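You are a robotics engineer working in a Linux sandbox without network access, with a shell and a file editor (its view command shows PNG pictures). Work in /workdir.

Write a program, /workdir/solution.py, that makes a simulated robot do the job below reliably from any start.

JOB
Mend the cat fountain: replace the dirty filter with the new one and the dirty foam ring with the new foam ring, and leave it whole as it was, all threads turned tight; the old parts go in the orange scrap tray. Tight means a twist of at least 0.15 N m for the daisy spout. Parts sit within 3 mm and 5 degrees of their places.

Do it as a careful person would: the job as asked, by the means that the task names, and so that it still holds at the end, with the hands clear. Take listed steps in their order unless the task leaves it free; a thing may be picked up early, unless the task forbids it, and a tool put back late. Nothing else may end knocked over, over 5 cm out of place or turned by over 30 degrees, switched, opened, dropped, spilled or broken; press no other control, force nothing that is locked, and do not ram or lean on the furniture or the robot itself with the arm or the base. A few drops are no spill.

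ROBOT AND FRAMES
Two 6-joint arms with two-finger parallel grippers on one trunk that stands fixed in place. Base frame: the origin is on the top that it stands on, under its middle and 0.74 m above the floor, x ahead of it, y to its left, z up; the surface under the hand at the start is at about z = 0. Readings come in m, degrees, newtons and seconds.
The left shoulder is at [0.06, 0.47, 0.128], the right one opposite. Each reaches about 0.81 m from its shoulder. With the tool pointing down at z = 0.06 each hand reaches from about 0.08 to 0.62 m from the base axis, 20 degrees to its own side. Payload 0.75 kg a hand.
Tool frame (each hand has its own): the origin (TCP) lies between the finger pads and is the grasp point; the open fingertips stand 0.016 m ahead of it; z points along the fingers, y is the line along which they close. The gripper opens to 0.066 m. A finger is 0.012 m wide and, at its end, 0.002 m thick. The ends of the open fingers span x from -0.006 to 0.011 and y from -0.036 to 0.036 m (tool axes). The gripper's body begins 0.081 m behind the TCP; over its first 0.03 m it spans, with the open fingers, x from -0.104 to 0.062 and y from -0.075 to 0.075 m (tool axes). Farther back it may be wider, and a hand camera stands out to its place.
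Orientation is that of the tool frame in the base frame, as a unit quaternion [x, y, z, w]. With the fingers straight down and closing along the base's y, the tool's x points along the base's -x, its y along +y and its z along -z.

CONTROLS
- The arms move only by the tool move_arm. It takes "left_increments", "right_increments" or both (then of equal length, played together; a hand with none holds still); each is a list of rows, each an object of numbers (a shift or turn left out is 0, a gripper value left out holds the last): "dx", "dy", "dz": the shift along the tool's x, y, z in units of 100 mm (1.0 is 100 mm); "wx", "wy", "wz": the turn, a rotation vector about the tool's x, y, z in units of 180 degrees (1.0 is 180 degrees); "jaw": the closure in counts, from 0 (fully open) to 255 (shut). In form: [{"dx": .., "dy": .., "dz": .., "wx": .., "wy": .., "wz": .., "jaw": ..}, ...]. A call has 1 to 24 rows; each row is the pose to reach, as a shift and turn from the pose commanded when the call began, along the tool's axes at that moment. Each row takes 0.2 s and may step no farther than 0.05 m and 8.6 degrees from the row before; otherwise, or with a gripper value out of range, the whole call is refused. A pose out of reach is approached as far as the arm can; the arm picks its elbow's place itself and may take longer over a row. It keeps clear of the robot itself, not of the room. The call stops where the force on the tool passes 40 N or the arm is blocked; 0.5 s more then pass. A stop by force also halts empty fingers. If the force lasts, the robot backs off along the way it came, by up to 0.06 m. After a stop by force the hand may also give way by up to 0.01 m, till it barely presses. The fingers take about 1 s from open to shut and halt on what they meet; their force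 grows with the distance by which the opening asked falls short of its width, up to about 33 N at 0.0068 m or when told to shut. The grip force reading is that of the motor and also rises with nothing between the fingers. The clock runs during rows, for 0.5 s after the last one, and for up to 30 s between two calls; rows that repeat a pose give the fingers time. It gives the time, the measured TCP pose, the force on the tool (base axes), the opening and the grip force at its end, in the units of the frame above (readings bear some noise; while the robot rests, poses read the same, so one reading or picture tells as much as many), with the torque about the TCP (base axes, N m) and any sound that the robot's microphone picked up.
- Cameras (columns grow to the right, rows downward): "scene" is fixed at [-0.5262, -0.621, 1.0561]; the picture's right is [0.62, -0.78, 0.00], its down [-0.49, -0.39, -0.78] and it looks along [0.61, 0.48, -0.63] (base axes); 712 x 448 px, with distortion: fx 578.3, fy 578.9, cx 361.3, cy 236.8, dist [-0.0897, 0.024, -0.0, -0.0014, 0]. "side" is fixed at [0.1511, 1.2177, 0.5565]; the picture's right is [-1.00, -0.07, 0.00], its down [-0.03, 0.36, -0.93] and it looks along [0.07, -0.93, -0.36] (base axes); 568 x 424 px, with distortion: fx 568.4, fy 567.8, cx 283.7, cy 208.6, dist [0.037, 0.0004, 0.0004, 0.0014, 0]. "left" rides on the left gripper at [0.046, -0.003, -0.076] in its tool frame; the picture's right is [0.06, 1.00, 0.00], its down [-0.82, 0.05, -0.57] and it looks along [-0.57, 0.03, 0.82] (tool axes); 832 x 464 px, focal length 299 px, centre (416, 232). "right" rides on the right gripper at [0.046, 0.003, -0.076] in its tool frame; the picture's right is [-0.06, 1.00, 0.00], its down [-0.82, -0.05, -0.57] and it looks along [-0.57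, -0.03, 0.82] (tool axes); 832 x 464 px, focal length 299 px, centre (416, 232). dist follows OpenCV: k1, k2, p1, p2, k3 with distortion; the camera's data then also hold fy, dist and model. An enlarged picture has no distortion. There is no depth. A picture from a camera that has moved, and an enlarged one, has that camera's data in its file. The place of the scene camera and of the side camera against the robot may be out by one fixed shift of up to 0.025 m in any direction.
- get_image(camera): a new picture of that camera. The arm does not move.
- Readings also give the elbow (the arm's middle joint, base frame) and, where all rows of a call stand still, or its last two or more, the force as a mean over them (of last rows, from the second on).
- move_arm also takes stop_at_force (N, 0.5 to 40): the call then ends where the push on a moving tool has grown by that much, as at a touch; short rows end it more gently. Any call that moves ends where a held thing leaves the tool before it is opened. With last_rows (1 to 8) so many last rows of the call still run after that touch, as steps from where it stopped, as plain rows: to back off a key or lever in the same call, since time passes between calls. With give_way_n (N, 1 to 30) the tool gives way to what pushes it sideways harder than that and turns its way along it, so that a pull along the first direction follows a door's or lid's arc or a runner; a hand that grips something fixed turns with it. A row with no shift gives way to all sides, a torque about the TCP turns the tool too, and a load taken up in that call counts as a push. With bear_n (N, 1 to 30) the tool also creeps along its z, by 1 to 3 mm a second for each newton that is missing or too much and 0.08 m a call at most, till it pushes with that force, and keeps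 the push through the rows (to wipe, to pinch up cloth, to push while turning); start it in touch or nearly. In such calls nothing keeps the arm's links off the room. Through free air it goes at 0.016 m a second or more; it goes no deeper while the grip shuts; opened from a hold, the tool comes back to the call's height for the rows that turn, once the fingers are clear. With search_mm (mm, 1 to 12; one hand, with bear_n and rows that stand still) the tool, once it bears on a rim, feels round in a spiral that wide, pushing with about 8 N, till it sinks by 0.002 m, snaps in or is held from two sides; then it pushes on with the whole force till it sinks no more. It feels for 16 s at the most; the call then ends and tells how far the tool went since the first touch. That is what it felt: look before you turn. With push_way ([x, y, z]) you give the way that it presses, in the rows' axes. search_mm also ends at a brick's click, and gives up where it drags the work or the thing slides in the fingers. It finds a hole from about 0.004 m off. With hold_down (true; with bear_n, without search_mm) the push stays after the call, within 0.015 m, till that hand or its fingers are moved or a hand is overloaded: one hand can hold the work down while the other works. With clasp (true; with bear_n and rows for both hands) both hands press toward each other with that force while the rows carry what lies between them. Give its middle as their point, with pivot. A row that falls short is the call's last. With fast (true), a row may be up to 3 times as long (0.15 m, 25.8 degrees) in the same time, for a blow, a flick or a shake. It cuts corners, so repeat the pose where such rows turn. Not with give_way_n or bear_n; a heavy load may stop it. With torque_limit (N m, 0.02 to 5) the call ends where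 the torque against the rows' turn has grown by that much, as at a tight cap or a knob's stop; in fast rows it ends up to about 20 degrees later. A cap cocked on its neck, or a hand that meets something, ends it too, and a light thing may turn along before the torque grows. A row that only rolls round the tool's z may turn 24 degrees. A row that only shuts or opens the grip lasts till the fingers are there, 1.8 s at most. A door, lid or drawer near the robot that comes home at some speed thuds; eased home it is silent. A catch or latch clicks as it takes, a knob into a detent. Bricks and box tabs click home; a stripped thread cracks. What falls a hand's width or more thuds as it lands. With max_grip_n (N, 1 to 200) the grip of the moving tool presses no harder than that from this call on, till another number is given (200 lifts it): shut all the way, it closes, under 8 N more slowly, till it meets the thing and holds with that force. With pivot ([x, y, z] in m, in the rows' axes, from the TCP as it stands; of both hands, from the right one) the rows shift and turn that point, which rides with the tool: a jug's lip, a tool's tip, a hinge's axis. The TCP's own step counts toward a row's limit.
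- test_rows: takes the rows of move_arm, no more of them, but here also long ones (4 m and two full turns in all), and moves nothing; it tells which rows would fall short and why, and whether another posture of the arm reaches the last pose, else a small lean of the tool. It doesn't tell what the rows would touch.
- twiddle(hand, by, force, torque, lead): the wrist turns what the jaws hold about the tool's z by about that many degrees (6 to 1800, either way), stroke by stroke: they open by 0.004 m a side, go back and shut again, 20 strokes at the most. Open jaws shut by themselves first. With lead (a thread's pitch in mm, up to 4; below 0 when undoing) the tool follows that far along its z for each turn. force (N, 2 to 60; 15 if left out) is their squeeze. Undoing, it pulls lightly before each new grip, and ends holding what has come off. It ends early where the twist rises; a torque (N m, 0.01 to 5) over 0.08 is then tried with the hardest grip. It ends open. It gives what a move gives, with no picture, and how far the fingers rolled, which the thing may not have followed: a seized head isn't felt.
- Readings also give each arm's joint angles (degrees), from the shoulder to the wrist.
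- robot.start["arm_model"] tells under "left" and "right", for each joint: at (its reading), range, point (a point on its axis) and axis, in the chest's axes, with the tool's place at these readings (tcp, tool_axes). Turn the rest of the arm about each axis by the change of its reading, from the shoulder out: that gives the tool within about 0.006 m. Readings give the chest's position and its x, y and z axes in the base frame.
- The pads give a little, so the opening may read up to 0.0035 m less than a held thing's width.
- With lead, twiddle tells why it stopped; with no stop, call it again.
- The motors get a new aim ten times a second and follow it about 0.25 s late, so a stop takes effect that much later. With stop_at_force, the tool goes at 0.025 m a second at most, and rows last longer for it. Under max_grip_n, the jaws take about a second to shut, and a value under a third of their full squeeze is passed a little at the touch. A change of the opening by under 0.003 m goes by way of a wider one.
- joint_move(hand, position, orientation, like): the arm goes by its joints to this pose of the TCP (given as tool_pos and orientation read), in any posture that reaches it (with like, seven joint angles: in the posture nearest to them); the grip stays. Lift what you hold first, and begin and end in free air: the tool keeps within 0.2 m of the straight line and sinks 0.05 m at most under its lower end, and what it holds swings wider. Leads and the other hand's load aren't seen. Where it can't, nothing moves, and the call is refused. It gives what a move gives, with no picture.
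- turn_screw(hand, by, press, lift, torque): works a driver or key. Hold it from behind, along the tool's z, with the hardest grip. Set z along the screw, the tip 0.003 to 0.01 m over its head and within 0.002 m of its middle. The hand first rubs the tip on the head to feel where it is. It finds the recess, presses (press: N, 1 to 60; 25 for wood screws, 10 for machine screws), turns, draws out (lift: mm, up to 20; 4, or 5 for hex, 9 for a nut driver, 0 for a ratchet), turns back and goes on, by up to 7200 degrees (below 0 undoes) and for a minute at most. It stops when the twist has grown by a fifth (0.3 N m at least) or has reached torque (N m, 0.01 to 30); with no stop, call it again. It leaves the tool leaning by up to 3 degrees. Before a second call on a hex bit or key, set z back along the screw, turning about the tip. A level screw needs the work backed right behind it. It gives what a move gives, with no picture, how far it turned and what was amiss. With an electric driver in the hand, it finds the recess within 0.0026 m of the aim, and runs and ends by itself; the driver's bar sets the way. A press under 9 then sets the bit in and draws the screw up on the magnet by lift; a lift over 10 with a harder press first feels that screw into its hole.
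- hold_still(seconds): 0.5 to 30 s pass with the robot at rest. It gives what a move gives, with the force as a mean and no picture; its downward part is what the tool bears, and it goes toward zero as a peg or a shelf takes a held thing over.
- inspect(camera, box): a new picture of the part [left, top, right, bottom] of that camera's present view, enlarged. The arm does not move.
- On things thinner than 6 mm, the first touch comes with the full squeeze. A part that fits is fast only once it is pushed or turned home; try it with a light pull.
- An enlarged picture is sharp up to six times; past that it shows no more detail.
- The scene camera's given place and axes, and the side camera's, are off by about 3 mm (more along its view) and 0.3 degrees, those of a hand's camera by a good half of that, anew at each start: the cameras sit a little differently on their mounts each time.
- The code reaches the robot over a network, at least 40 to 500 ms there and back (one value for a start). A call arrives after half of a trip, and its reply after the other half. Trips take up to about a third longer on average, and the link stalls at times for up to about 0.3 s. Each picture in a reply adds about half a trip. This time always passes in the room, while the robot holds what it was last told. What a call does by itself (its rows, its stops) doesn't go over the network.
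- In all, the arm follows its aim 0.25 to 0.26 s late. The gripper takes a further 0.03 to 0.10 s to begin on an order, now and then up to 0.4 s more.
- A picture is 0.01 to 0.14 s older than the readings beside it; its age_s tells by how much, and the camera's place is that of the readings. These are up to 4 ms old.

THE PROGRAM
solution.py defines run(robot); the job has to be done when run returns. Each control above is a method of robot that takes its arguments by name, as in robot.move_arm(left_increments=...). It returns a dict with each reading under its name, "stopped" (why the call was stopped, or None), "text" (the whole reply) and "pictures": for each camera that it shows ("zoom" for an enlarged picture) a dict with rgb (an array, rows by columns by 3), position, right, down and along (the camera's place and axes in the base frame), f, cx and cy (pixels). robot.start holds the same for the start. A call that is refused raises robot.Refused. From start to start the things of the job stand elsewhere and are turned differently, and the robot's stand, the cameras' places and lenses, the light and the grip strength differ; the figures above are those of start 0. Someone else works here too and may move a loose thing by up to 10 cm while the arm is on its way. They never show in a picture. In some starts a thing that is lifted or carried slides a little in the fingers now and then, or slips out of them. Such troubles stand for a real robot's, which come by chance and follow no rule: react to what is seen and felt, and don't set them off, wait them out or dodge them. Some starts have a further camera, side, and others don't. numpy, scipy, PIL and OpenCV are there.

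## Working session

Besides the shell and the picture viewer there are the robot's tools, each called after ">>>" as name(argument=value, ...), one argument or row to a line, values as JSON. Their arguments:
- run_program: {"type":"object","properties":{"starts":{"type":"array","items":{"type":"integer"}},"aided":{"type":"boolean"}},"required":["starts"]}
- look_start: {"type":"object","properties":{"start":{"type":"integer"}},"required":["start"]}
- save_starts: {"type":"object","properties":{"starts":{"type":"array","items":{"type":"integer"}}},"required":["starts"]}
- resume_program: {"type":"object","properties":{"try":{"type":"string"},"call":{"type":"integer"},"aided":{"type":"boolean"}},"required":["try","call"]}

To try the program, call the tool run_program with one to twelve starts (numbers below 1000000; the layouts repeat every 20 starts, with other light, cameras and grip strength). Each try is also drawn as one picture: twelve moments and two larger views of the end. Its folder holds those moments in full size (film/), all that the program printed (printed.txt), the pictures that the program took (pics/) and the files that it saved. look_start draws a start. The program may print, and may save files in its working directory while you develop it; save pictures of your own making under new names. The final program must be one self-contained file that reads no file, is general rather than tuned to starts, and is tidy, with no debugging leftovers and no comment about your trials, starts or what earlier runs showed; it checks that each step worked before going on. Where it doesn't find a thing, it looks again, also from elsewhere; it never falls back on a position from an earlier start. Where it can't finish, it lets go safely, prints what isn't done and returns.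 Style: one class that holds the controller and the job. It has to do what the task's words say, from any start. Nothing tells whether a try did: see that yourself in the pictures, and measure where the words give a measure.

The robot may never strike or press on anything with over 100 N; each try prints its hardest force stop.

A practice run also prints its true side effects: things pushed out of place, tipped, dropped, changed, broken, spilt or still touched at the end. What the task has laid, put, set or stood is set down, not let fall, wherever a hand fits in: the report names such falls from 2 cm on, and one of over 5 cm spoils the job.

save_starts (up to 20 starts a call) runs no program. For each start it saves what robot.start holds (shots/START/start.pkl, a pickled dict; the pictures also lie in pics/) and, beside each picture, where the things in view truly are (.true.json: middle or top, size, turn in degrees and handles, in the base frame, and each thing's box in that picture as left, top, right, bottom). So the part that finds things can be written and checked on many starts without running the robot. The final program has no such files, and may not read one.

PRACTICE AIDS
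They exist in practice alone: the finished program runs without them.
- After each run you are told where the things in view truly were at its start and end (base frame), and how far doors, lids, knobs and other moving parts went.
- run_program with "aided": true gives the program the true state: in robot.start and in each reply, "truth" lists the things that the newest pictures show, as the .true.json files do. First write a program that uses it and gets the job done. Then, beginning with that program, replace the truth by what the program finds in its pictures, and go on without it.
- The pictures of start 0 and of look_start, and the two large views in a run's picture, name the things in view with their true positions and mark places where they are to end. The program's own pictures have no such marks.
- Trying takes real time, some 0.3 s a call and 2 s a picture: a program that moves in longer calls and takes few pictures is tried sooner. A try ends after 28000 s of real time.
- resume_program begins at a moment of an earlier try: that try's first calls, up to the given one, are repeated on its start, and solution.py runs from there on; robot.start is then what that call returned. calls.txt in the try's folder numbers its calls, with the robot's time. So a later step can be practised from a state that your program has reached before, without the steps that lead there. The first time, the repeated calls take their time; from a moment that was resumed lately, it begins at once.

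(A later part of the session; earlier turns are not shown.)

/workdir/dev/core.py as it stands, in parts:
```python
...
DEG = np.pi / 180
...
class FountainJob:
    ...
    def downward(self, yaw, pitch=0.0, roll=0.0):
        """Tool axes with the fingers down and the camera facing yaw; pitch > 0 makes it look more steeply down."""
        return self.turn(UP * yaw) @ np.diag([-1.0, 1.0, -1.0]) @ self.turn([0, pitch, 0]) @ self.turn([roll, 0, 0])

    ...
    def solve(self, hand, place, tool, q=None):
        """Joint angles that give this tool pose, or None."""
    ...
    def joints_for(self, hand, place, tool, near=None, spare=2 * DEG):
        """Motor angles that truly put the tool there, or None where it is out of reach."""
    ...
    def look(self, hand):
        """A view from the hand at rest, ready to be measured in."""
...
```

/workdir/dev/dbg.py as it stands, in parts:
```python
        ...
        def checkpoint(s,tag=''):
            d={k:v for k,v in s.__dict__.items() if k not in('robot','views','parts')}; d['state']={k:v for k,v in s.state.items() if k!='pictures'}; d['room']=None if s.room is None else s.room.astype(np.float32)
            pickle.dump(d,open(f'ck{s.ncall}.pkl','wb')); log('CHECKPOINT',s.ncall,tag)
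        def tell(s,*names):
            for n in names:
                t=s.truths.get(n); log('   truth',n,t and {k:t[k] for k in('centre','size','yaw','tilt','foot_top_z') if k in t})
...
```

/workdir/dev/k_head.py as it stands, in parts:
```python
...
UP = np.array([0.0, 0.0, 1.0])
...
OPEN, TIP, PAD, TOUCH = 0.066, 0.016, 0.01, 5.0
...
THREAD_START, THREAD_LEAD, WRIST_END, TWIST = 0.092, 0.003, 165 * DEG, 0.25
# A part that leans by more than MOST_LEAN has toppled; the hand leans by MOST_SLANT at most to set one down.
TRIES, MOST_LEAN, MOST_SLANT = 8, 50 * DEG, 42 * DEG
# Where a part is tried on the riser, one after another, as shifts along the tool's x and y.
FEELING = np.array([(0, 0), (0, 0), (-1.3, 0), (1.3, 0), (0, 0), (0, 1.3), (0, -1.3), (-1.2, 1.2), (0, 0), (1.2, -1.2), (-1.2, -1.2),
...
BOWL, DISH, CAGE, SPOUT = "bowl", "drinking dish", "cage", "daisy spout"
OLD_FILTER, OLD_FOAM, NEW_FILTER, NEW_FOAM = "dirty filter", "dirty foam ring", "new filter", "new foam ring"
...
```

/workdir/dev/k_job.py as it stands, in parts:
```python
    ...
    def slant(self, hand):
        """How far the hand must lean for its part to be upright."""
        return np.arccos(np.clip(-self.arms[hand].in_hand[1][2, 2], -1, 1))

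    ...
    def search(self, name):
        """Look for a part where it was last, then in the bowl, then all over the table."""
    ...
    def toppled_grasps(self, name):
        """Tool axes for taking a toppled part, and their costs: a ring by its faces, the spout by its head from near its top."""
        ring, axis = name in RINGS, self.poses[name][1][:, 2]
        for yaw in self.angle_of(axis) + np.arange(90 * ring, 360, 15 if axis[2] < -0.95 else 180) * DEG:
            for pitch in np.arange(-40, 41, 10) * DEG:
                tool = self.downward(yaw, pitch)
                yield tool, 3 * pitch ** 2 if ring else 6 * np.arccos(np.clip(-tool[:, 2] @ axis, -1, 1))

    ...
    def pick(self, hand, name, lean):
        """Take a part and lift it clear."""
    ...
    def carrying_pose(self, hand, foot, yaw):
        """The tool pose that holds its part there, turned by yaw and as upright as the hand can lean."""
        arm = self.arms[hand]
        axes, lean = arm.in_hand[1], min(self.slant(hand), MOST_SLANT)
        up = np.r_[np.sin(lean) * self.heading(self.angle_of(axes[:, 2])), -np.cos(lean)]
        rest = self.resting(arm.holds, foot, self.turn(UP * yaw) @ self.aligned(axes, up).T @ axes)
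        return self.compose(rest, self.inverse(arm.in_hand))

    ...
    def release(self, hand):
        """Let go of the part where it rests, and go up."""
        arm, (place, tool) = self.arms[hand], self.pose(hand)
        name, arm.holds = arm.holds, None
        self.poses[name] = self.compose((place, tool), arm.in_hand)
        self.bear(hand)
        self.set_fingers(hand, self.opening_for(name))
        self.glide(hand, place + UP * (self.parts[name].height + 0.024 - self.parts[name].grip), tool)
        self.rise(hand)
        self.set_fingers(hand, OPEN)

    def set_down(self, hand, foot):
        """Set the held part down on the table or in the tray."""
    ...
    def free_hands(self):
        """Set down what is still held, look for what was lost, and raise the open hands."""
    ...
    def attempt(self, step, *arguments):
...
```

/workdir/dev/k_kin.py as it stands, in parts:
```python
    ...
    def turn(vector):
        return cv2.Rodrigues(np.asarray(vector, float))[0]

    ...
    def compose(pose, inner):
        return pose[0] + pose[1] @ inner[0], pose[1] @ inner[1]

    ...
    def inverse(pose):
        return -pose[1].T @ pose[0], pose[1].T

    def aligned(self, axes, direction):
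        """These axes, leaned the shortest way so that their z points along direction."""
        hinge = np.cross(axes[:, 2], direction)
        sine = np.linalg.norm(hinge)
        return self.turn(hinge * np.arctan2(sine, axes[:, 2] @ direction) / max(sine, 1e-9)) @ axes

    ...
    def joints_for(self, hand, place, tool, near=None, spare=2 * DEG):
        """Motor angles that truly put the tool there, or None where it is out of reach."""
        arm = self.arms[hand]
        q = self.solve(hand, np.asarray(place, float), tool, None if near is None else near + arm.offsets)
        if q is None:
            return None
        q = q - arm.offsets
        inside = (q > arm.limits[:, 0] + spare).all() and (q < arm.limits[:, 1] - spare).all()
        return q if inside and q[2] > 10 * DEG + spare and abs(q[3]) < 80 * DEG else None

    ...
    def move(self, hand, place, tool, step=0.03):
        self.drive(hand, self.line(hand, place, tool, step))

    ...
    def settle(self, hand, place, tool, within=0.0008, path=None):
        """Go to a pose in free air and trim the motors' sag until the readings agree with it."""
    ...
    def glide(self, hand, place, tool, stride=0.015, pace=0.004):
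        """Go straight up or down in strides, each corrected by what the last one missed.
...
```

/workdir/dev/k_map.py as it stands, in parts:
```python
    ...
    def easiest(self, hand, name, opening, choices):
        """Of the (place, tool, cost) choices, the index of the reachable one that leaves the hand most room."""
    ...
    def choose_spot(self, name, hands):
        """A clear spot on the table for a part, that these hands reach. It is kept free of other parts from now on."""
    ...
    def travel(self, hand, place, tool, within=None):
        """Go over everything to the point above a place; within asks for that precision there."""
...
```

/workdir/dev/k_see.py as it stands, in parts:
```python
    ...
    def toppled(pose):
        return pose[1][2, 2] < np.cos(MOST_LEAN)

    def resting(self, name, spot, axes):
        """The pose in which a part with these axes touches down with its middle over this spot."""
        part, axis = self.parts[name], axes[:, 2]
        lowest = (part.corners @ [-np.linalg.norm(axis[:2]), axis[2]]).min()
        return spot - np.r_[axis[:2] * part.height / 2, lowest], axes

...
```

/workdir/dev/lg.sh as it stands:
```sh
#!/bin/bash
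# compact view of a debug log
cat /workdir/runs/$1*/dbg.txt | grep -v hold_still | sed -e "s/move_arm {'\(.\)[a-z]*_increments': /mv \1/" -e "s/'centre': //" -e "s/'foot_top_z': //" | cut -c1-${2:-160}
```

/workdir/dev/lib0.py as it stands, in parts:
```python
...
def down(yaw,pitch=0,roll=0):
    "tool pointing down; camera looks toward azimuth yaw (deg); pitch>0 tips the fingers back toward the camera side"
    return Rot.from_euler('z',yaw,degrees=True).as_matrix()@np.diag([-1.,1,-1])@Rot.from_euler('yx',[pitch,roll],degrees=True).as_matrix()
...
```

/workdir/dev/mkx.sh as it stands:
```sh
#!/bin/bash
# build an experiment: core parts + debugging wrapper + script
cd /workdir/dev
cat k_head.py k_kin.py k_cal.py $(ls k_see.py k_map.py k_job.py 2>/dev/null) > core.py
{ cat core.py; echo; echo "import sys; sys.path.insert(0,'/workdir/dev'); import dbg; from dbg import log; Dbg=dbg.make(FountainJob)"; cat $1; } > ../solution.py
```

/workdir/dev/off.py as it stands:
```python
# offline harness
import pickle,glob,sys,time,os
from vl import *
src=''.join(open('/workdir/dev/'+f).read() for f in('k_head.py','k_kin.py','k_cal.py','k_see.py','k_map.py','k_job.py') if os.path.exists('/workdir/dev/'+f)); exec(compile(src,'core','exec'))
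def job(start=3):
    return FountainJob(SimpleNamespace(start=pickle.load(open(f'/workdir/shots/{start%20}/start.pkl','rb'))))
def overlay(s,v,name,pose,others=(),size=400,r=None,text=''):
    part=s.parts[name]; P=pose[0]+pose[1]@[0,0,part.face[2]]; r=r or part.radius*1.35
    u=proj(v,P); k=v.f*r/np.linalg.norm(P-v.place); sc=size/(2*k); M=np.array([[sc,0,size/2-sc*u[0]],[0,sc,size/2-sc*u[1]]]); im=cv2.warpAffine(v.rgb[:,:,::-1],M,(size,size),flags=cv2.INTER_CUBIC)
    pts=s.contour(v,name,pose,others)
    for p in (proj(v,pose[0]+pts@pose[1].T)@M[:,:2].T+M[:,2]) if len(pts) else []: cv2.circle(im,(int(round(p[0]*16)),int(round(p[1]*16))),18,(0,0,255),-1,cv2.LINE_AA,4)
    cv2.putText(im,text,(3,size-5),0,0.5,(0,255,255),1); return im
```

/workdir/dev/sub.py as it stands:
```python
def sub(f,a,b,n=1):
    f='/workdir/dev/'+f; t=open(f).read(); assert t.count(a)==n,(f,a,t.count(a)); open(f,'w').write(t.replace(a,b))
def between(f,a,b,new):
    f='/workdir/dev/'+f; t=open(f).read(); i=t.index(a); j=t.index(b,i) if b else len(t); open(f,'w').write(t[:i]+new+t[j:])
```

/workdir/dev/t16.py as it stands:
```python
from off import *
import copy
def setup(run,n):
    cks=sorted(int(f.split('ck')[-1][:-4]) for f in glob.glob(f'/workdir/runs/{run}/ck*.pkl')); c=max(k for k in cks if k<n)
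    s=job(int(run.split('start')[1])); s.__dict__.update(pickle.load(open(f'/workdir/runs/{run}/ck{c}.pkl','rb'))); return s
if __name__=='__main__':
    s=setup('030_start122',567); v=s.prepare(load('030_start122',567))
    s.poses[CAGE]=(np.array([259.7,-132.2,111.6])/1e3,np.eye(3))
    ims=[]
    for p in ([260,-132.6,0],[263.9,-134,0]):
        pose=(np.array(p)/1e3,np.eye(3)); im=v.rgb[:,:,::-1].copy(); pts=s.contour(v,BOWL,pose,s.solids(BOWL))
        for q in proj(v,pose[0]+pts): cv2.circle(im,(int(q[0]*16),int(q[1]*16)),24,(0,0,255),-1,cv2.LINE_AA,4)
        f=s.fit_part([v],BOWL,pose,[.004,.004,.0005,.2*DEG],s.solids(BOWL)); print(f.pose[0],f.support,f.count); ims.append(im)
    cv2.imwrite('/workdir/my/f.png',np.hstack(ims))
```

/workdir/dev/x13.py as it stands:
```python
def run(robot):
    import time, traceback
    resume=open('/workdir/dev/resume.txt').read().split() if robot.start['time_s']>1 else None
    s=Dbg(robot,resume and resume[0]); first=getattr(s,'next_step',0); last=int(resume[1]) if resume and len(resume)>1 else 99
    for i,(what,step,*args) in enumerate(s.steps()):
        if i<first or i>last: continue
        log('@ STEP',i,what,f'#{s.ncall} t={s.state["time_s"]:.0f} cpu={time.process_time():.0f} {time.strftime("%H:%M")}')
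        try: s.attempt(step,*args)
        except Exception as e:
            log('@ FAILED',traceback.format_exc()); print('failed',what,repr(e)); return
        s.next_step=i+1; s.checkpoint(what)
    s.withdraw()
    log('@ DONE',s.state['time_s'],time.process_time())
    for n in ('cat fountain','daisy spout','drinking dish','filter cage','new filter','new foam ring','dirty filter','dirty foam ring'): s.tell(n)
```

```bash
cd /workdir/dev; ./lg.sh 039_start303 150 | sed -n '111,330p' | grep -v "^#.* mv l[12]}" | grep -v "fit daisy spout . . None" | head -120
```

```text
  glide False [ 1.9 -2.2  9.6]
  LOWER 3.6
> release left t=589
#361 t=591 mv l2, 'max_grip_n': 200} p [371.3 186.4  41.2] tilt [  6.7 -38. ] yaw -261 F [3.1, -0.7, -4.8] Mz -0.11 gap 65.4 0.2 
#362 t=592 mv l3} p [370.7 186.7  55.4] tilt [  7.1 -38.2] yaw -261 F [-0.1, -1.7, -8.3] Mz 0.26 gap 65.4 0.0 
#363 t=594 mv l3} p [372.7 186.3  63.7] tilt [  6.7 -38.1] yaw -261 F [-0.3, -1.4, -8.7] Mz 0.2 gap 65.4 0.1 
  glide True [-0.9  0.8  0.5]
#365 t=596 mv l6} p [371.6 187.3 136. ] tilt [  6.8 -37.8] yaw -261 F [1.0, -0.9, -7.7] Mz 0.23 gap 65.4 0.0 
#366 t=598 mv l2, 'max_grip_n': 200} p [371.  186.7 136.8] tilt [  6.7 -38. ] yaw -261 F [-0.1, -0.9, -6.8] Mz 0.17 gap 65.4 0.1 
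#368 look left
  ~ see False daisy spout [367.  226.6   0. ] lean 0.0 err [-13.   15.6  28. ] true tilt 69 yaw 20.0
> search daisy spout t=599
#369 t=605 mv l24} p [327.1 255.8 190.4] tilt [-6.3  4.9] yaw -39 F [-9.3, 7.5, -6.1] Mz 0.06 gap 65.4 0.0 
#371 look left
  ~ see False daisy spout [367.  226.6   0. ] lean 0.0 err [-13.   15.6  28. ] true tilt 69 yaw 20.0
#372 t=610 mv l12} p [291.9 197.4 188.9] tilt [-7.5 -2.8] yaw 21 F [6.9, -4.2, 2.6] Mz -0.1 gap 65.4 0.0 
#374 look left
  ~ see False daisy spout [367.  226.6   0. ] lean 0.0 err [-13.   15.6  28. ] true tilt 69 yaw 20.0
#375 t=617 mv l21} p [377.9 304.3 190.5] tilt [1.1 7.3] yaw -98 F [-0.3, -0.1, 0.2] Mz 0.04 gap 65.4 0.1 
#377 look left
  ~ see False daisy spout [367.  226.6   0. ] lean 0.0 err [-13.   15.6  28. ] true tilt 69 yaw 20.0
#378 t=622 mv l12} p [239.3 325.6 190.8] tilt [-5.9  4.4] yaw -39 F [8.6, -4.8, 0.1] Mz -0.01 gap 65.4 0.1 
#380 look left
  ~ see False daisy spout [367.  226.6   0. ] lean 0.0 err [-13.   15.6  28. ] true tilt 69 yaw 20.0
#381 t=629 mv l21} p [357.2 166.1 190.3] tilt [-1.3 -7.8] yaw 81 F [-9.0, 8.3, -3.4] Mz -0.06 gap 65.4 0.1 
#383 look left
  ~ see False daisy spout [367.  226.6   0. ] lean 0.0 err [-13.   15.6  28. ] true tilt 69 yaw 20.0
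#384 t=636 mv l24} p [398.8 213.9 189.9] tilt [ 4.2 -1.8] yaw -66 F [6.7, -6.9, 5.1] Mz 0.0 gap 65.4 0.0 
#385 t=640 mv l16} p [421.4 247.9 188.4] tilt [7.1 2.7] yaw -158 F [3.7, -3.2, 0.9] Mz 0.04 gap 65.4 0.1 
#387 look left
  ~ see False daisy spout [367.  226.6   0. ] lean 0.0 err [-13.   15.6  28. ] true tilt 69 yaw 20.0
  fit daisy spout 2 25 ('sup 0.75 n 129 like 0.73', [375.5, 238.8, 9.8], '69.3')
  fit daisy spout 2 25 ('sup 0.78 n 146 like 0.91', [374.7, 239.1, 10.6], '70.2')
  fit daisy spout 2 25 ('sup 0.71 n 136 like 0.39', [376.6, 211.1, 5.7], '65.1')
  fit daisy spout 2 25 ('sup 0.70 n 138 like 0.44', [376.1, 211.2, 5.9], '65.1')
  fit daisy spout 2 25 ('sup 0.76 n 148 like 1.00', [373.6, 238.4, 11.1], '69.0')
  fit daisy spout 2 25 ('sup 0.74 n 147 like 0.99', [374.2, 238.8, 9.7], '69.0')
  fit daisy spout 2 25 ('sup 0.74 n 148 like 0.99', [374.1, 238.8, 9.6], '69.0')
> pick left daisy spout t=642
> approach left daisy spout t=642
#388 t=648 mv l2, 'max_grip_n': 200} p [421.8 248.4 188.9] tilt [7.2 2.7] yaw -158 F [1.6, -1.1, 0.0] Mz 0.07 gap 65.4 0.0 
  easiest left daisy spout [375. 193.  37.] yaw -270 z [-0.    0.17 -0.98] crowd 0.60
#389 t=654 mv l24} p [410.4 214.5 157.1] tilt [6.7 7.1] yaw -13 F [-10.6, 9.3, -4.7] Mz -0.07 gap 65.4 0.1 
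#390 t=658 mv l18} p [404.  191.7 132. ] tilt [-0.6  0.1] yaw 90 F [12.7, -9.0, 0.9] Mz -0.01 gap 65.4 0.0 
#392 look left
#395 look left
  fit daisy spout 2 1 ('sup 0.76 n 158 like 1.00', [374.0, 239.7, 9.3], '69.3')
  ~ see True daisy spout [374.  239.7   9.3] lean 69.3 err [-6.  28.7 37.3] true tilt 69 yaw 20.0
#397 t=665 mv l2, 'max_grip_n': 200} p [372.9 192.1 135.7] tilt [0.1 9.8] yaw 90 F [-9.2, 10.2, -2.7] Mz -0.03 gap 65.4 0.1 
#398 t=668 mv l9} p [374.9 191.8  92.4] tilt [-0.2 10. ] yaw -270 F [0.7, -1.3, -2.6] Mz -0.03 gap 65.4 0.2 
#399 t=670 mv l8} p [374.1 194.4  92.9] tilt [-0.3 10.4] yaw -270 F [5.1, -3.2, -2.1] Mz 0.03 gap 65.4 0.0 
#400 t=672 mv l8} p [374.5 192.7  95.6] tilt [-0.   9.9] yaw -270 F [1.3, -1.2, -2.8] Mz 0.0 gap 65.4 0.1 
#401 t=674 mv l8} p [374.5 194.2  95.1] tilt [-0.1 10. ] yaw -270 F [1.6, -1.3, -2.4] Mz 0.02 gap 65.4 0.0 
#403 look left
  fit daisy spout 3 1 ('sup 0.75 n 232 like 1.00', [373.8, 239.5, 10.5], '69.1')
  ~ see True daisy spout [373.8 239.5  10.5] lean 69.1 err [-6.2 28.5 38.5] true tilt 69 yaw 20.0
  glide True [-0.  -0.7  0.5]
#412 t=686 mv l2, 'max_grip_n': 33} p [375.4 192.5  37.9] tilt [-0.1  9.6] yaw -270 F [-8.1, 7.0, 1.2] Mz 0.06 gap 52.9 29.1 
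#413 t=688 mv l8} p [375.4 191.7 160.5] tilt [0.1 9.6] yaw -269 F [0.6, 0.3, -8.2] Mz 0.01 gap 52.9 29.2 
#415 look left
  fit daisy spout 1 5 ('sup 0.90 n 48 like 0.98', [375.3, 238.6, 132.7], '68.1')
  ~ held daisy spout [375.3 238.6 132.7] lean 68.1 err [-6.7 27.6 37.7] true tilt 69 yaw 21.0
  in_hand [-42.8  -0.4  36. ] [48.9 -0.7]
> set_down left t=690
  easiest left daisy spout [369. 200.  58.] yaw -230 z [ 0.43 -0.51 -0.74] crowd 0.00
#416 t=694 mv l12} p [367.3 201.1 161.8] tilt [ 25.1 -29.4] yaw -230 F [10.4, -7.3, -1.0] Mz -0.2 gap 52.9 28.5 
#418 look left
  fit daisy spout 1 5 ('sup 0.88 n 47 like 0.99', [364.0, 206.3, 106.5], '16.2')
  ~ held daisy spout [364.  206.3 106.5] lean 16.2 err [-11.    8.3  12.5] true tilt 17 yaw 84.0
  in_hand [-42.8  -0.5  36. ] [48.9 -0.6]
#419 t=698 mv l6} p [367.3 201.3  92.7] tilt [ 24.5 -29.1] yaw -231 F [1.6, 0.7, 4.0] Mz -0.21 gap 52.9 29.1 
#420 t=700 mv l8} p [367.3 198.8  78.5] tilt [ 25.  -29.6] yaw -230 F [0.0, -0.4, -1.9] Mz 0.0 gap 52.9 28.7 
#421 t=702 mv l8} p [368.6 201.1  74.7] tilt [ 24.5 -29.1] yaw -230 F [-5.6, 0.3, -2.7] Mz 0.17 gap 52.9 29.7 
#422 t=704 mv l8} p [368.  199.5  76.8] tilt [ 25.  -29.2] yaw -230 F [-1.4, -1.4, -2.3] Mz 0.11 gap 52.9 28.9 
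#423 t=707 mv l8} p [369.3 198.9  77.5] tilt [ 25.  -29.7] yaw -230 F [-5.5, 1.1, -0.8] Mz 0.1 gap 52.9 28.7 
@ TROUBLE in set_down #423 Trouble("a pose is out of the left arm's reach")
@ RETRY
> set_down left t=707
  easiest left daisy spout [369. 200.  58.] yaw -230 z [ 0.43 -0.51 -0.74] crowd 0.00
#424 t=709 mv l6} p [372.1 200.7 160.1] tilt [ 25.7 -28.9] yaw -230 F [3.2, -3.5, -6.3] Mz -0.09 gap 52.9 29.3 
#427 look left
  fit daisy spout 1 5 ('sup 0.88 n 48 like 0.99', [367.6, 207.8, 97.5], '17.2')
  ~ held daisy spout [367.6 207.8  97.5] lean 17.2 err [-10.4   8.8  13.5] true tilt 19 yaw 84.0
  in_hand [-42.6  -0.4  36.2] [48.8 -0.7]
#428 t=713 mv l5} p [370.1 202.6  89.3] tilt [ 24.8 -28.2] yaw -230 F [1.5, 0.4, 4.5] Mz -0.2 gap 52.9 28.0 
#429 t=716 mv l8} p [369.1 198.8  74.7] tilt [ 24.6 -29.1] yaw -230 F [6.3, -5.6, -2.4] Mz -0.15 gap 52.9 29.0 
#430 t=718 mv l8} p [367.6 203.1  76.6] tilt [ 25.  -28.9] yaw -230 F [-3.8, 0.3, -2.2] Mz 0.19 gap 52.9 28.6 
#431 t=720 mv l8} p [369.  197.4  76.3] tilt [ 24.9 -29.5] yaw -230 F [3.3, -3.6, -0.8] Mz -0.17 gap 52.9 28.7 
#432 t=723 mv l8} p [368.9 202.3  73.7] tilt [ 24.8 -28.8] yaw -230 F [-2.9, 0.8, -2.9] Mz 0.25 gap 52.9 29.2 
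@ TROUBLE in set_down #432 Trouble("a pose is out of the left arm's reach")
@ RETRY
> set_down left t=723
  easiest left daisy spout [369. 200.  58.] yaw -230 z [ 0.43 -0.51 -0.74] crowd 0.00
#433 t=725 mv l7} p [369.4 203.7 161.5] tilt [ 25.6 -28.4] yaw -229 F [2.0, -1.4, -9.0] Mz 0.1 gap 52.9 29.5 
#436 look left
  fit daisy spout 1 5 ('sup 0.89 n 48 like 0.99', [366.1, 208.0, 99.9], '16.8')
  ~ held daisy spout [366.1 208.   99.9] lean 16.8 err [-10.9   8.   12.9] true tilt 18 yaw 84.0
  in_hand [-42.6  -0.3  36.3] [48.8 -0.8]
#437 t=730 mv l6} p [368.9 201.1  91.5] tilt [ 24.8 -28.9] yaw -230 F [2.2, 0.8, 4.4] Mz -0.22 gap 52.9 29.1 
#438 t=732 mv l8} p [369.1 197.8  76.8] tilt [ 25.  -29.4] yaw -230 F [4.7, -3.6, -1.2] Mz -0.18 gap 52.9 28.9 
#439 t=734 mv l8} p [368.4 201.6  76.5] tilt [ 24.8 -28.8] yaw -230 F [-1.4, -1.6, -3.0] Mz 0.2 gap 52.9 28.9 
#440 t=737 mv l8} p [369.  201.8  75.6] tilt [ 24.9 -29. ] yaw -230 F [-1.2, 2.5, -0.6] Mz -0.13 gap 52.9 29.1 
#441 t=739 mv l8} p [368.4 199.2  75.9] tilt [ 25.  -29.3] yaw -230 F [3.4, -1.4, -1.5] Mz -0.19 gap 52.9 28.5 
@ TROUBLE in set_down #441 Trouble("a pose is out of the left arm's reach")
@ RETRY
> set_down left t=739
  easiest left daisy spout [369. 200.  58.] yaw -230 z [ 0.43 -0.51 -0.74] crowd 0.00
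#442 t=741 mv l7} p [367.2 198.4 162.3] tilt [ 25.  -29.9] yaw -231 F [0.8, -2.2, -9.2] Mz 0.14 gap 52.9 28.8 
#445 look left
  fit daisy spout 1 5 ('sup 0.88 n 48 like 0.99', [364.8, 205.4, 99.4], '16.6')
  ~ held daisy spout [364.8 205.4  99.4] lean 16.6 err [-11.2   7.4  13.4] true tilt 18 yaw 83.0
  in_hand [-42.6  -0.3  36.3] [48.8 -0.8]
#446 t=746 mv l6} p [368.8 200.   91.2] tilt [ 24.6 -29.4] yaw -231 F [1.1, 1.2, 2.9] Mz -0.06 gap 52.9 28.6 
#447 t=748 mv l8} p [369.2 199.9  75.3] tilt [ 25.  -29.2] yaw -230 F [1.1, -3.7, -3.6] Mz 0.17 gap 52.9 28.8 
#448 t=750 mv l8} p [368.4 198.5  78. ] tilt [ 24.9 -29.7] yaw -231 F [4.6, -2.8, -1.5] Mz -0.24 gap 52.9 28.8 
#449 t=753 mv l8} p [368.6 199.4  77.2] tilt [ 25.2 -29.2] yaw -230 F [3.3, -1.3, -1.3] Mz -0.1 gap 52.9 28.8 
@ TROUBLE in set_down #449 Trouble("a pose is out of the left arm's reach")
@ RETRY
> set_down left t=753
  easiest left daisy spout [369. 200.  58.] yaw -230 z [ 0.43 -0.51 -0.74] crowd 0.00
```

```bash
cd /workdir/dev; cat > t30.py <<'EOF'
from t16 import *
s=setup('038_start303',287); a=s.arms['left']; print(np.degrees(a.limits).round())
tool=None
z=np.array([.43,-.51,-.74]); 
for h in (0.16,0.076,0.058,0.052):
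    t=s.downward(-230*DEG,42*DEG); 
    if t[:,2]@z<.9: t=s.downward(-230*DEG,-42*DEG)
    q=s.solve('left',np.array([.369,.2,h]),t); print(h,t[:,2].round(2),None if q is None else np.degrees(q-a.offsets).round())
for r in (0.25,0.3,0.35,0.4,0.45,0.5):
    row=[]
    for d in range(0,181,30):
        best=None
        for lean in range(0,61,5):
            ok=False
            for sign in (1,-1):
                t=s.downward(d*DEG+(sign>0)*np.pi,sign*lean*DEG)
                ok|=all(s.joints_for('left',np.r_[a.shoulder+[r,0],h],t,spare=6*DEG) is not None for h in (0.03,0.16))
            if ok: best=lean
            else: break
        row.append(best)
    print(r,row)
print(s.downward(0,-30*DEG)[:,2])
EOF
python3 t30.py
```

```text
[[-175.  175.]
 [-104.   70.]
 [   2.  178.]
 [-175.  175.]
 [-105.  126.]
 [-175.  175.]]
0.16 [ 0.43 -0.51 -0.74] [ 36. -10. 125.  23.  24. 154.]
0.076 [ 0.43 -0.51 -0.74] [ 36.  -0. 133.  58.   9. 118.]
0.058 [ 0.43 -0.51 -0.74] [ 36.   3. 134.  80.   7.  96.]
0.052 [ 0.43 -0.51 -0.74] [ 36.   4. 135.  88.   7.  87.]
0.25 [45, 40, 60, 60, 60, 60, 55]
0.3 [60, 40, 60, 60, 60, 55, 50]
0.35 [60, 40, 60, 60, 60, 45, 40]
0.4 [60, 40, 60, 60, 60, 40, 35]
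0.45 [60, 40, 60, 60, 55, 30, 25]
0.5 [60, 45, 60, 60, 35, 15, 15]
[ 0.5    0.    -0.866]
```

```bash
cd /workdir/dev; cat > p5.py <<'EOF'
from sub import *
J,M,H,S,K='k_job.py','k_map.py','k_head.py','k_see.py','k_kin.py'
sub(K,"q[2] > 10 * DEG + spare and abs(q[3]) < 80 * DEG else None","q[2] > 10 * DEG + spare and abs(q[3]) < 80 * DEG and q[4] > 3 * spare else None")
sub(H,'''# A part that leans by more than MOST_LEAN has toppled; the hand leans by MOST_SLANT at most to set one down.
TRIES, MOST_LEAN, MOST_SLANT = 8, 50 * DEG, 42 * DEG
''','''# How often a step is tried, and the most that a hand leans; a part that leans more has toppled.
TRIES, MOST_LEAN = 8, 50 * DEG
''')
sub(J,'min(self.slant(hand), MOST_SLANT)','min(self.slant(hand), MOST_LEAN)')
sub(J,'''            for pitch in np.arange(-40, 41, 10) * DEG:
                tool = self.downward(yaw, pitch)
                yield tool, 3 * pitch ** 2 if ring else 6 * np.arccos(np.clip(-tool[:, 2] @ axis, -1, 1))''','''            for pitch in np.arange(-40, 41, 10) * DEG:
                tool = self.downward(yaw, pitch)
                yield tool, 3 * pitch ** 2 if ring else 10 * np.arccos(np.clip(-tool[:, 2] @ axis, -1, 0.8))''')
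sub(J,'''        self.glide(hand, place + UP * (self.parts[name].height + 0.024 - self.parts[name].grip), tool)
''','''        away = -0.04 * tool[:, 2] if self.slant(hand) > MOST_LEAN else UP * (self.parts[name].height + 0.024 - self.parts[name].grip)
        self.glide(hand, place + away, tool)
''')
EOF
python3 p5.py; grep -n "spare=" k_*.py | grep -v _v[0-9] | grep -v _old; cat > x19.py <<'EOF'
def run(robot):
    import traceback
    s=Dbg(robot,'/workdir/runs/038_start303/ck286.pkl')
    try:
        s.free_hands(); log('@ known',s.poses[SPOUT])
        hand=s.attempt(s.fetch,SPOUT,s.poses[BOWL][0]); log('@ FETCHED',f'#{s.ncall}'); s.tell(SPOUT); s.checkpoint('fetched')
        s.set_down(hand,s.choose_spot(SPOUT,[hand])); s.checkpoint('down')
        # stand the dirty foam... the new foam ring on its edge, on the table and in the bowl
        for name,where in ((NEW_FOAM,'table'),(NEW_FILTER,'table')):
            log('@ EDGE',name,f'#{s.ncall}')
            s.pick(hand,name,-40*DEG); spot=s.choose_spot(name,[hand]); arm=s.arms[hand]
            ax=arm.in_hand[1]; side=np.sign(ax[0,2]); log('in_hand',arm.in_hand)
            up=np.cross([0,1,0],ax[:,2]); up*=-np.sign(up[2])
            yaws=np.arange(-180,180,10)*DEG
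            ch=[(*s.compose(s.resting(name,spot,s.turn(UP*y)@s.aligned(ax,up).T@ax),s.inverse(arm.in_hand)),0) for y in yaws]
            p,R,_=ch[s.easiest(hand,name,OPEN,ch)]
            s.travel(hand,p,R); s.move(hand,p+UP*.02,R); s.settle(hand,p+UP*.015,R); s.glide(hand,p-UP*.004,R,stride=.003); s.release(hand)
            s.look(hand); s.tell(name); s.checkpoint('edge')
            s.poses[name]=(spot,np.eye(3)); s.search(name); s.cmp(name)
            hand=s.attempt(s.fetch,name,s.poses[BOWL][0]); log('@ FETCHED',f'#{s.ncall}'); s.tell(name)
            s.set_down(hand,s.choose_spot(name,[hand]))
    except Exception: log('@ FAILED',traceback.format_exc())
EOF
./mkx.sh x19.py
```

```text
k_cal.py:161:        return None if self.joints_for(hand, place, tool, spare=5 * DEG) is None else (place, tool)
k_kin.py:88:    def joints_for(self, hand, place, tool, near=None, spare=2 * DEG):
k_kin.py:182:        q = self.joints_for(hand, place, tool, spare=0)
k_map.py:189:            q = self.joints_for(hand, place, tool, spare=6 * DEG)
k_map.py:208:            if self.joints_for(hand, np.r_[place[:2], 0.14], tool, spare=12 * DEG) is not None:
k_map.py:250:        while clear[2] > place[2] + 0.004 and self.joints_for(hand, clear, tool, self.joints(hand), spare=0) is None:
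```

```bash
cd /workdir/dev; cat > t30.py <<'EOF'
from t16 import *
s=setup('038_start303',287); a=s.arms['left']
for z in (0.02,0.14,0.3):
  for pit in (0,-20,-30):
    row=[]
    for r in (0.12,0.16,0.2,0.25,0.3,0.4,0.5,0.6):
        q=s.solve('left',np.r_[a.shoulder+[r,0],z],s.downward(0,pit*DEG)); row.append(None if q is None else int(np.degrees(q[4])))
    print(z,pit,row)
EOF
python3 t30.py
```

```text
0.02 0 [49, 45, 44, 45, 47, 55, 67, None]
0.02 -20 [42, 29, 23, 21, 21, 27, 36, 50]
0.02 -30 [44, 22, 11, 7, 6, 11, 20, 33]
0.14 0 [82, 77, 74, 72, 71, 75, 86, None]
0.14 -20 [73, 65, 58, 53, 50, 50, 56, 70]
0.14 -30 [70, 59, 50, 42, 38, 36, 41, 51]
0.3 0 [111, 108, 105, 103, 102, 107, None, None]
0.3 -20 [97, 92, 88, 84, 81, 80, 87, None]
0.3 -30 [90, 84, 79, 74, 70, 67, 71, None]
```

>>> resume_program(
  try="038_start303",
  call=286,
  aided=true,
)

```text
start 303: the program ran to its end; ended at 1043 s after 370 calls; force stops 0; side effects: none; picture: runs/040_start303/film.png
truly, at the start (base frame, m): cat fountain middle [0.238, 0.094, 0.047], turned -87.0 degrees; new foam ring middle [0.076, 0.19, 0.009], turned -86.0 degrees; new filter middle [0.068, 0.289, 0.007], turned -86.0 degrees; drinking dish middle [0.238, 0.094, 0.084], turned -87.0 degrees; daisy spout middle [0.238, 0.094, 0.111], turned -87.0 degrees; orange scrap tray top [0.21, -0.26, 0.004], turned -90.0 degrees; leaflet middle [0.54, 0.017, 0.133], turned -102.0 degrees; orange scrap tray middle [0.21, -0.26, 0.013], turned -90.0 degrees
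truly, at the end (base frame, m): cat fountain middle [0.238, 0.093, 0.047], turned -86.0 degrees; new foam ring middle [0.424, 0.41, 0.009], turned 40.0 degrees; new filter middle [0.068, 0.289, 0.007], turned -86.0 degrees; filter cage middle [0.338, 0.499, 0.022], turned -83.0 degrees; drinking dish middle [0.277, 0.339, 0.02], turned -85.0 degrees; daisy spout middle [0.376, 0.197, 0.03], turned 55.0 degrees; dirty filter middle [0.238, 0.093, 0.055], turned -86.0 degrees; dirty foam ring middle [0.238, 0.093, 0.039], turned -86.0 degrees; orange scrap tray top [0.21, -0.26, 0.004], turned -90.0 degrees; small scrubbing brush middle [0.579, 0.503, 0.042], turned -75.0 degrees; orange scrap tray middle [0.21, -0.26, 0.013], turned -90.0 degrees; watering can middle [0.59, -0.46, 0.106], turned -90.0 degrees; leaflet middle [0.54, 0.017, 0.133], turned -102.0 degrees
```

```bash
cd /workdir/dev; ./lg.sh 040_start303 150 | grep -E "^(@|>|  easiest|  in_hand|  LOWER|  ~ held|   truth|CHECK|in_hand|Trace|  File|[A-Za-z]*Error|Trouble|core)|sup" | head -90; cat /workdir/runs/040_start303/printed.txt
```

```text
@ RETRY
@ known (array([0.4219, 0.4177, 0.    ]), array([[ 0.4945, -0.8692, -0.0019],
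> pick left daisy spout t=462
> approach left daisy spout t=462
  easiest left daisy spout [422. 418.  54.] yaw -218 z [ 0.  0. -1.] crowd 0.00
> search daisy spout t=467
  fit daisy spout 2 25 ('sup 0.77 n 130 like 0.77', [479.2, 444.7, 59.8], '3.2')
  fit daisy spout 2 25 ('sup 0.81 n 121 like 0.81', [478.8, 444.4, 60.4], '2.6')
  fit daisy spout 2 25 ('sup 0.77 n 121 like 0.80', [479.2, 444.7, 60.0], '2.0')
  fit daisy spout 2 25 ('sup 0.79 n 121 like 0.73', [479.5, 444.8, 59.3], '1.6')
  fit daisy spout 2 25 ('sup 0.79 n 121 like 0.74', [479.4, 444.9, 59.4], '1.4')
  fit daisy spout 2 25 ('sup 0.80 n 112 like 0.84', [479.1, 445.1, 59.3], '1.0')
  fit daisy spout 2 25 ('sup 0.74 n 121 like 0.87', [479.3, 444.9, 59.8], '1.5')
  easiest left daisy spout [484. 439.  22.] yaw -246 z [-0.27  0.59 -0.77] crowd 0.00
  fit daisy spout 2 1 ('sup 0.64 n 124 like 0.73', [480.0, 444.2, 62.5], '1.8')
  fit daisy spout 3 1 ('sup 0.65 n 184 like 0.79', [480.2, 444.7, 60.5], '2.3')
  fit daisy spout 1 5 ('sup 0.69 n 40 like 0.48', [480.9, 446.6, 187.6], '2.1')
  ~ held daisy spout [480.9 446.6 187.6] lean 2.1 err [-6.1  1.6 58.6] true tilt 180 yaw -23.0
  in_hand [-33.4  -0.9 -23.4] [38.7 -0.3]
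> set_down left t=561
  easiest left daisy spout [365. 192.  37.] yaw 65 z [-0.32 -0.7  -0.64] crowd 0.69
  fit daisy spout 1 5 ('sup 0.65 n 48 like 0.37', [382.7, 227.8, 137.4], '88.0')
  ~ held daisy spout [382.7 227.8 137.4] lean 88.0 err [ 6.7 26.8 43.4] true tilt 90 yaw -26.0
  in_hand [-32.   -0.8 -25.8] [35.6 -0.5]
  LOWER 1.7
> release left t=593
> search daisy spout t=604
  fit daisy spout 2 25 ('sup 0.73 n 137 like 0.74', [389.9, 232.6, 8.1], '68.3')
  fit daisy spout 2 25 ('sup 0.73 n 137 like 0.74', [390.0, 232.6, 8.2], '68.3')
  fit daisy spout 2 25 ('sup 0.74 n 159 like 0.92', [388.8, 233.9, 11.4], '69.1')
  fit daisy spout 2 25 ('sup 0.82 n 151 like 0.94', [389.1, 234.1, 12.8], '70.2')
  fit daisy spout 2 25 ('sup 0.70 n 128 like 0.69', [388.4, 234.4, 11.9], '69.7')
  fit daisy spout 2 25 ('sup 0.73 n 151 like 0.96', [390.5, 233.3, 9.6], '68.2')
  fit daisy spout 2 25 ('sup 0.76 n 136 like 0.97', [390.1, 234.1, 10.9], '69.5')
> pick left daisy spout t=645
> approach left daisy spout t=645
  easiest left daisy spout [368. 191.  38.] yaw -116 z [ 0.15  0.31 -0.94] crowd 0.01
  fit daisy spout 2 1 ('sup 0.59 n 149 like 0.88', [389.8, 233.3, 9.4], '67.2')
  fit daisy spout 3 1 ('sup 0.58 n 231 like 0.90', [388.8, 233.9, 10.2], '67.0')
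  fit daisy spout 1 5 ('sup 0.56 n 79 like 0.73', [388.2, 234.4, 128.4], '66.2')
  ~ held daisy spout [388.2 234.4 128.4] lean 66.2 err [ 4.2 24.4 39.4] true tilt 70 yaw -7.0
  in_hand [35.4 -1.1 41. ] [-41.1   0.1]
> set_down left t=687
  easiest left daisy spout [370. 205.  54.] yaw -79 z [ 0.14 -0.7  -0.7 ] crowd 0.00
  fit daisy spout 1 5 ('sup 0.60 n 82 like 0.87', [375.2, 185.1, 95.3], '1.4')
  ~ held daisy spout [375.2 185.1  95.3] lean 1.4 err [-2.8 -7.9  1.3] true tilt 1 yaw 56.0
  in_hand [28.4 -0.6 55.8] [-40.4  -0.2]
  LOWER 0.5
> release left t=715
  fit daisy spout 1 1 ('sup 0.89 n 31 like 0.91', [369.6, 203.2, 0.1], '0.2')
> pick left daisy spout t=724
> approach left daisy spout t=724
  easiest left daisy spout [370. 203.  54.] yaw -236 z [ 0.  0. -1.] crowd 0.00
  fit daisy spout 1 1 ('sup 0.87 n 47 like 0.88', [368.5, 205.6, 0.0], '0.3')
  fit daisy spout 2 1 ('sup 0.85 n 94 like 0.97', [368.6, 205.6, 0.4], '0.4')
  fit daisy spout 1 5 ('sup 0.86 n 47 like 0.97', [369.2, 205.4, 113.3], '0.6')
  ~ held daisy spout [369.2 205.4 113.3] lean 0.6 err [-5.8  0.4  2.3] true tilt 0 yaw 56.0
  in_hand [-0.9 -0.9 52.7] [-0.3 -0. ]
@ FETCHED #468
   truth daisy spout {[0.375, 0.205, 0.141], 'size': [0.056, 0.056, 0.059], 'yaw': 56.0, 'tilt': 0, [0.111, 0.171]}
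CHECKPOINT 468 fetched
> set_down left t=761
  easiest left daisy spout [370. 198.  53.] yaw -236 z [-0.  0. -1.] crowd 0.01
  fit daisy spout 1 5 ('sup 0.86 n 47 like 0.94', [368.9, 198.3, 110.8], '0.2')
  ~ held daisy spout [368.9 198.3 110.8] lean 0.2 err [-6.1  0.3  1.8] true tilt 0 yaw 56.0
  in_hand [-1.1 -0.9 53. ] [-0.3 -0. ]
  LOWER 1.7
> release left t=782
  fit daisy spout 1 1 ('sup 0.90 n 47 like 0.89', [370.2, 198.4, -0.2], '0.1')
CHECKPOINT 494 down
@ EDGE new foam ring #494
> pick left new foam ring t=792
> approach left new foam ring t=792
  easiest left new foam ring [ 60. 189.  19.] yaw -178 z [ 0.64  0.02 -0.77] crowd 0.43
  fit new foam ring 1 1 ('sup 0.84 n 97 like 0.93', [69.8, 193.2, -2.0], '0.5')
  fit new foam ring 2 1 ('sup 0.78 n 255 like 0.94', [70.6, 193.3, -2.9], '0.9')
  fit new foam ring 1 5 ('sup 0.90 n 123 like 0.98', [69.0, 193.6, 126.5], '1.0')
  ~ held new foam ring [ 69.  193.6 126.5] lean 1.0 err [-6.   2.6 -3.5] true tilt 0 yaw -86.0
  in_hand [-7.7 -0.9 19.6] [36.1 -0.2]
in_hand (array([-0.0077, -0.0009,  0.0196]), array([[ 0.7758,  0.0193,  0.6307],
  easiest left new foam ring [419. 421.  32.] yaw -79 z [ 0.15 -0.76 -0.63] crowd 0.00
> release left t=856
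   truth new foam ring {[0.431, 0.41, 0.026], 'size': [0.052, 0.052, 0.018], 'yaw': 11.0, 'tilt': 90, [-0.006, 0.058]}
CHECKPOINT 539 edge
> search new foam ring t=865
  fit new foam ring 2 24 ('sup 0.88 n 95 like 0.71', [424.0, 417.7, 24.9], '89.6')
  fit new foam ring 2 24 ('sup 0.83 n 98 like 0.76', [427.9, 401.2, 25.8], '88.7')
  fit new foam ring 2 24 ('sup 0.90 n 114 like 0.92', [427.6, 401.0, 26.9], '89.5')
  fit new foam ring 2 24 ('sup 0.86 n 100 like 0.77', [424.2, 417.9, 26.2], '89.1')
  fit new foam ring 2 24 ('sup 0.85 n 111 like 0.92', [424.1, 418.4, 25.8], '89.0')
```

```bash
cd /workdir/dev; ./lg.sh 040_start303 150 | grep -E "^(@|>|  easiest|  in_hand|  LOWER|  ~ held|   truth|CHECK|in_hand|Trace|  File|[A-Za-z]*Error|Trouble|core)|sup" | tail -n +91; tail -8 /workdir/runs/040_start303/dbg.txt | cut -c1-200
```

```text
  fit new foam ring 2 24 ('sup 0.89 n 113 like 0.90', [424.3, 418.3, 25.8], '88.7')
> pick left new foam ring t=908
> approach left new foam ring t=908
  easiest left new foam ring [426. 410.  50.] yaw 11 z [ 0.  0. -1.] crowd 0.00
  fit new foam ring 2 1 ('sup 0.84 n 96 like 0.89', [428.0, 401.0, 26.7], '89.7')
  fit new foam ring 3 1 ('sup 0.83 n 124 like 0.82', [427.9, 401.1, 27.6], '89.5')
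  fit new foam ring 1 5 ('sup 0.86 n 25 like 0.83', [430.9, 401.2, 146.7], '88.9')
  ~ held new foam ring [430.9 401.2 146.7] lean 88.9 err [-3.1 -7.8 33.7] true tilt 88 yaw 12.0
  in_hand [-2.2 -9.7 21.3] [ 0.3 57.3]
> set_down left t=950
  easiest left new foam ring [423. 394.  36.] yaw 19 z [-0.26  0.72 -0.64] crowd 0.00
  ~ held new foam ring [423.4 404.  143.7] lean 38.9 err [-2.6 -4.  20.7] true tilt 38 yaw 31.0
  in_hand [-2.2 -9.7 21.3] [ 0.3 57.3]
  LOWER 1.4
> release left t=969
  fit new foam ring 1 1 ('sup 0.88 n 83 like 0.97', [421.9, 406.0, -0.8], '0.5')
> pick left new foam ring t=980
> approach left new foam ring t=980
  easiest left new foam ring [424. 406.  20.] yaw -10 z [ 0.  0. -1.] crowd 0.00
  fit new foam ring 1 1 ('sup 0.85 n 95 like 0.97', [422.4, 403.6, -0.9], '0.7')
  fit new foam ring 2 1 ('sup 0.70 n 250 like 0.97', [422.5, 404.5, 0.4], '0.4')
  fit new foam ring 1 5 ('sup 0.89 n 115 like 0.94', [422.4, 403.5, 119.7], '0.9')
  ~ held new foam ring [422.4 403.5 119.7] lean 0.9 err [-5.6  0.5  0.7] true tilt 1 yaw 40.0
  in_hand [ 1.8 -1.  18.5] [-0.   0.4]
@ FETCHED #630
   truth new foam ring {[0.428, 0.403, 0.128], 'size': [0.052, 0.052, 0.018], 'yaw': 40.0, 'tilt': 1, [0.119, 0.138]}
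> set_down left t=1010
  easiest left new foam ring [422. 411.  19.] yaw -10 z [ 0.    0.01 -1.  ] crowd 0.00
  fit new foam ring 1 5 ('sup 0.90 n 114 like 0.93', [420.5, 410.3, 116.0], '0.1')
  ~ held new foam ring [420.5 410.3 116. ] lean 0.1 err [-4.5  0.3  1. ] true tilt 1 yaw 40.0
  in_hand [ 1.8 -1.  18.5] [-0.1  0.4]
  LOWER 0.5
> release left t=1032
  fit new foam ring 1 1 ('sup 0.80 n 95 like 0.98', [419.1, 409.0, -0.4], '0.3')
@ EDGE new filter #655
> pick left new filter t=1041
> approach left new filter t=1041
@ TROUBLE in approach #656 KeyError('new filter')
@ FAILED Traceback (most recent call last):
  File "solution.py", line 1772, in run
  File "/workdir/dev/dbg.py", line 100, in w
  File "solution.py", line 877, in pick
  File "/workdir/dev/dbg.py", line 100, in w
  File "solution.py", line 821, in approach
  File "solution.py", line 773, in plan_grasp
  File "solution.py", line 737, in on_edge
KeyError: 'new filter'
  File "solution.py", line 773, in plan_grasp
    part.width = part.height if self.on_edge(name) else PARTS[name]["width"]
                                ~~~~~~~~~~~~^^^^^^
  File "solution.py", line 737, in on_edge
    return name in RINGS and self.toppled(self.poses[name])
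                                          ~~~~~~~~~~^^^^^^
KeyError: 'new filter'
```

```bash
cd /workdir/dev; for f in head kin cal see map job; do cp k_$f.py v5_$f.py; done; ./mkx.sh x13.py; python3 -c "import core"; cat ov.sh
```

```text
#!/bin/bash
# overview of a batch: troubles only
for d in /workdir/runs/$1_start*; do echo "== $(basename $d) $(grep '^@ STEP' $d/dbg.txt | tail -1 | cut -c1-80) $(grep -c . $d/calls.txt)"; grep -E '^@ (TROUBLE|DONE)' $d/dbg.txt | cut -c1-${2:-150}; done
```

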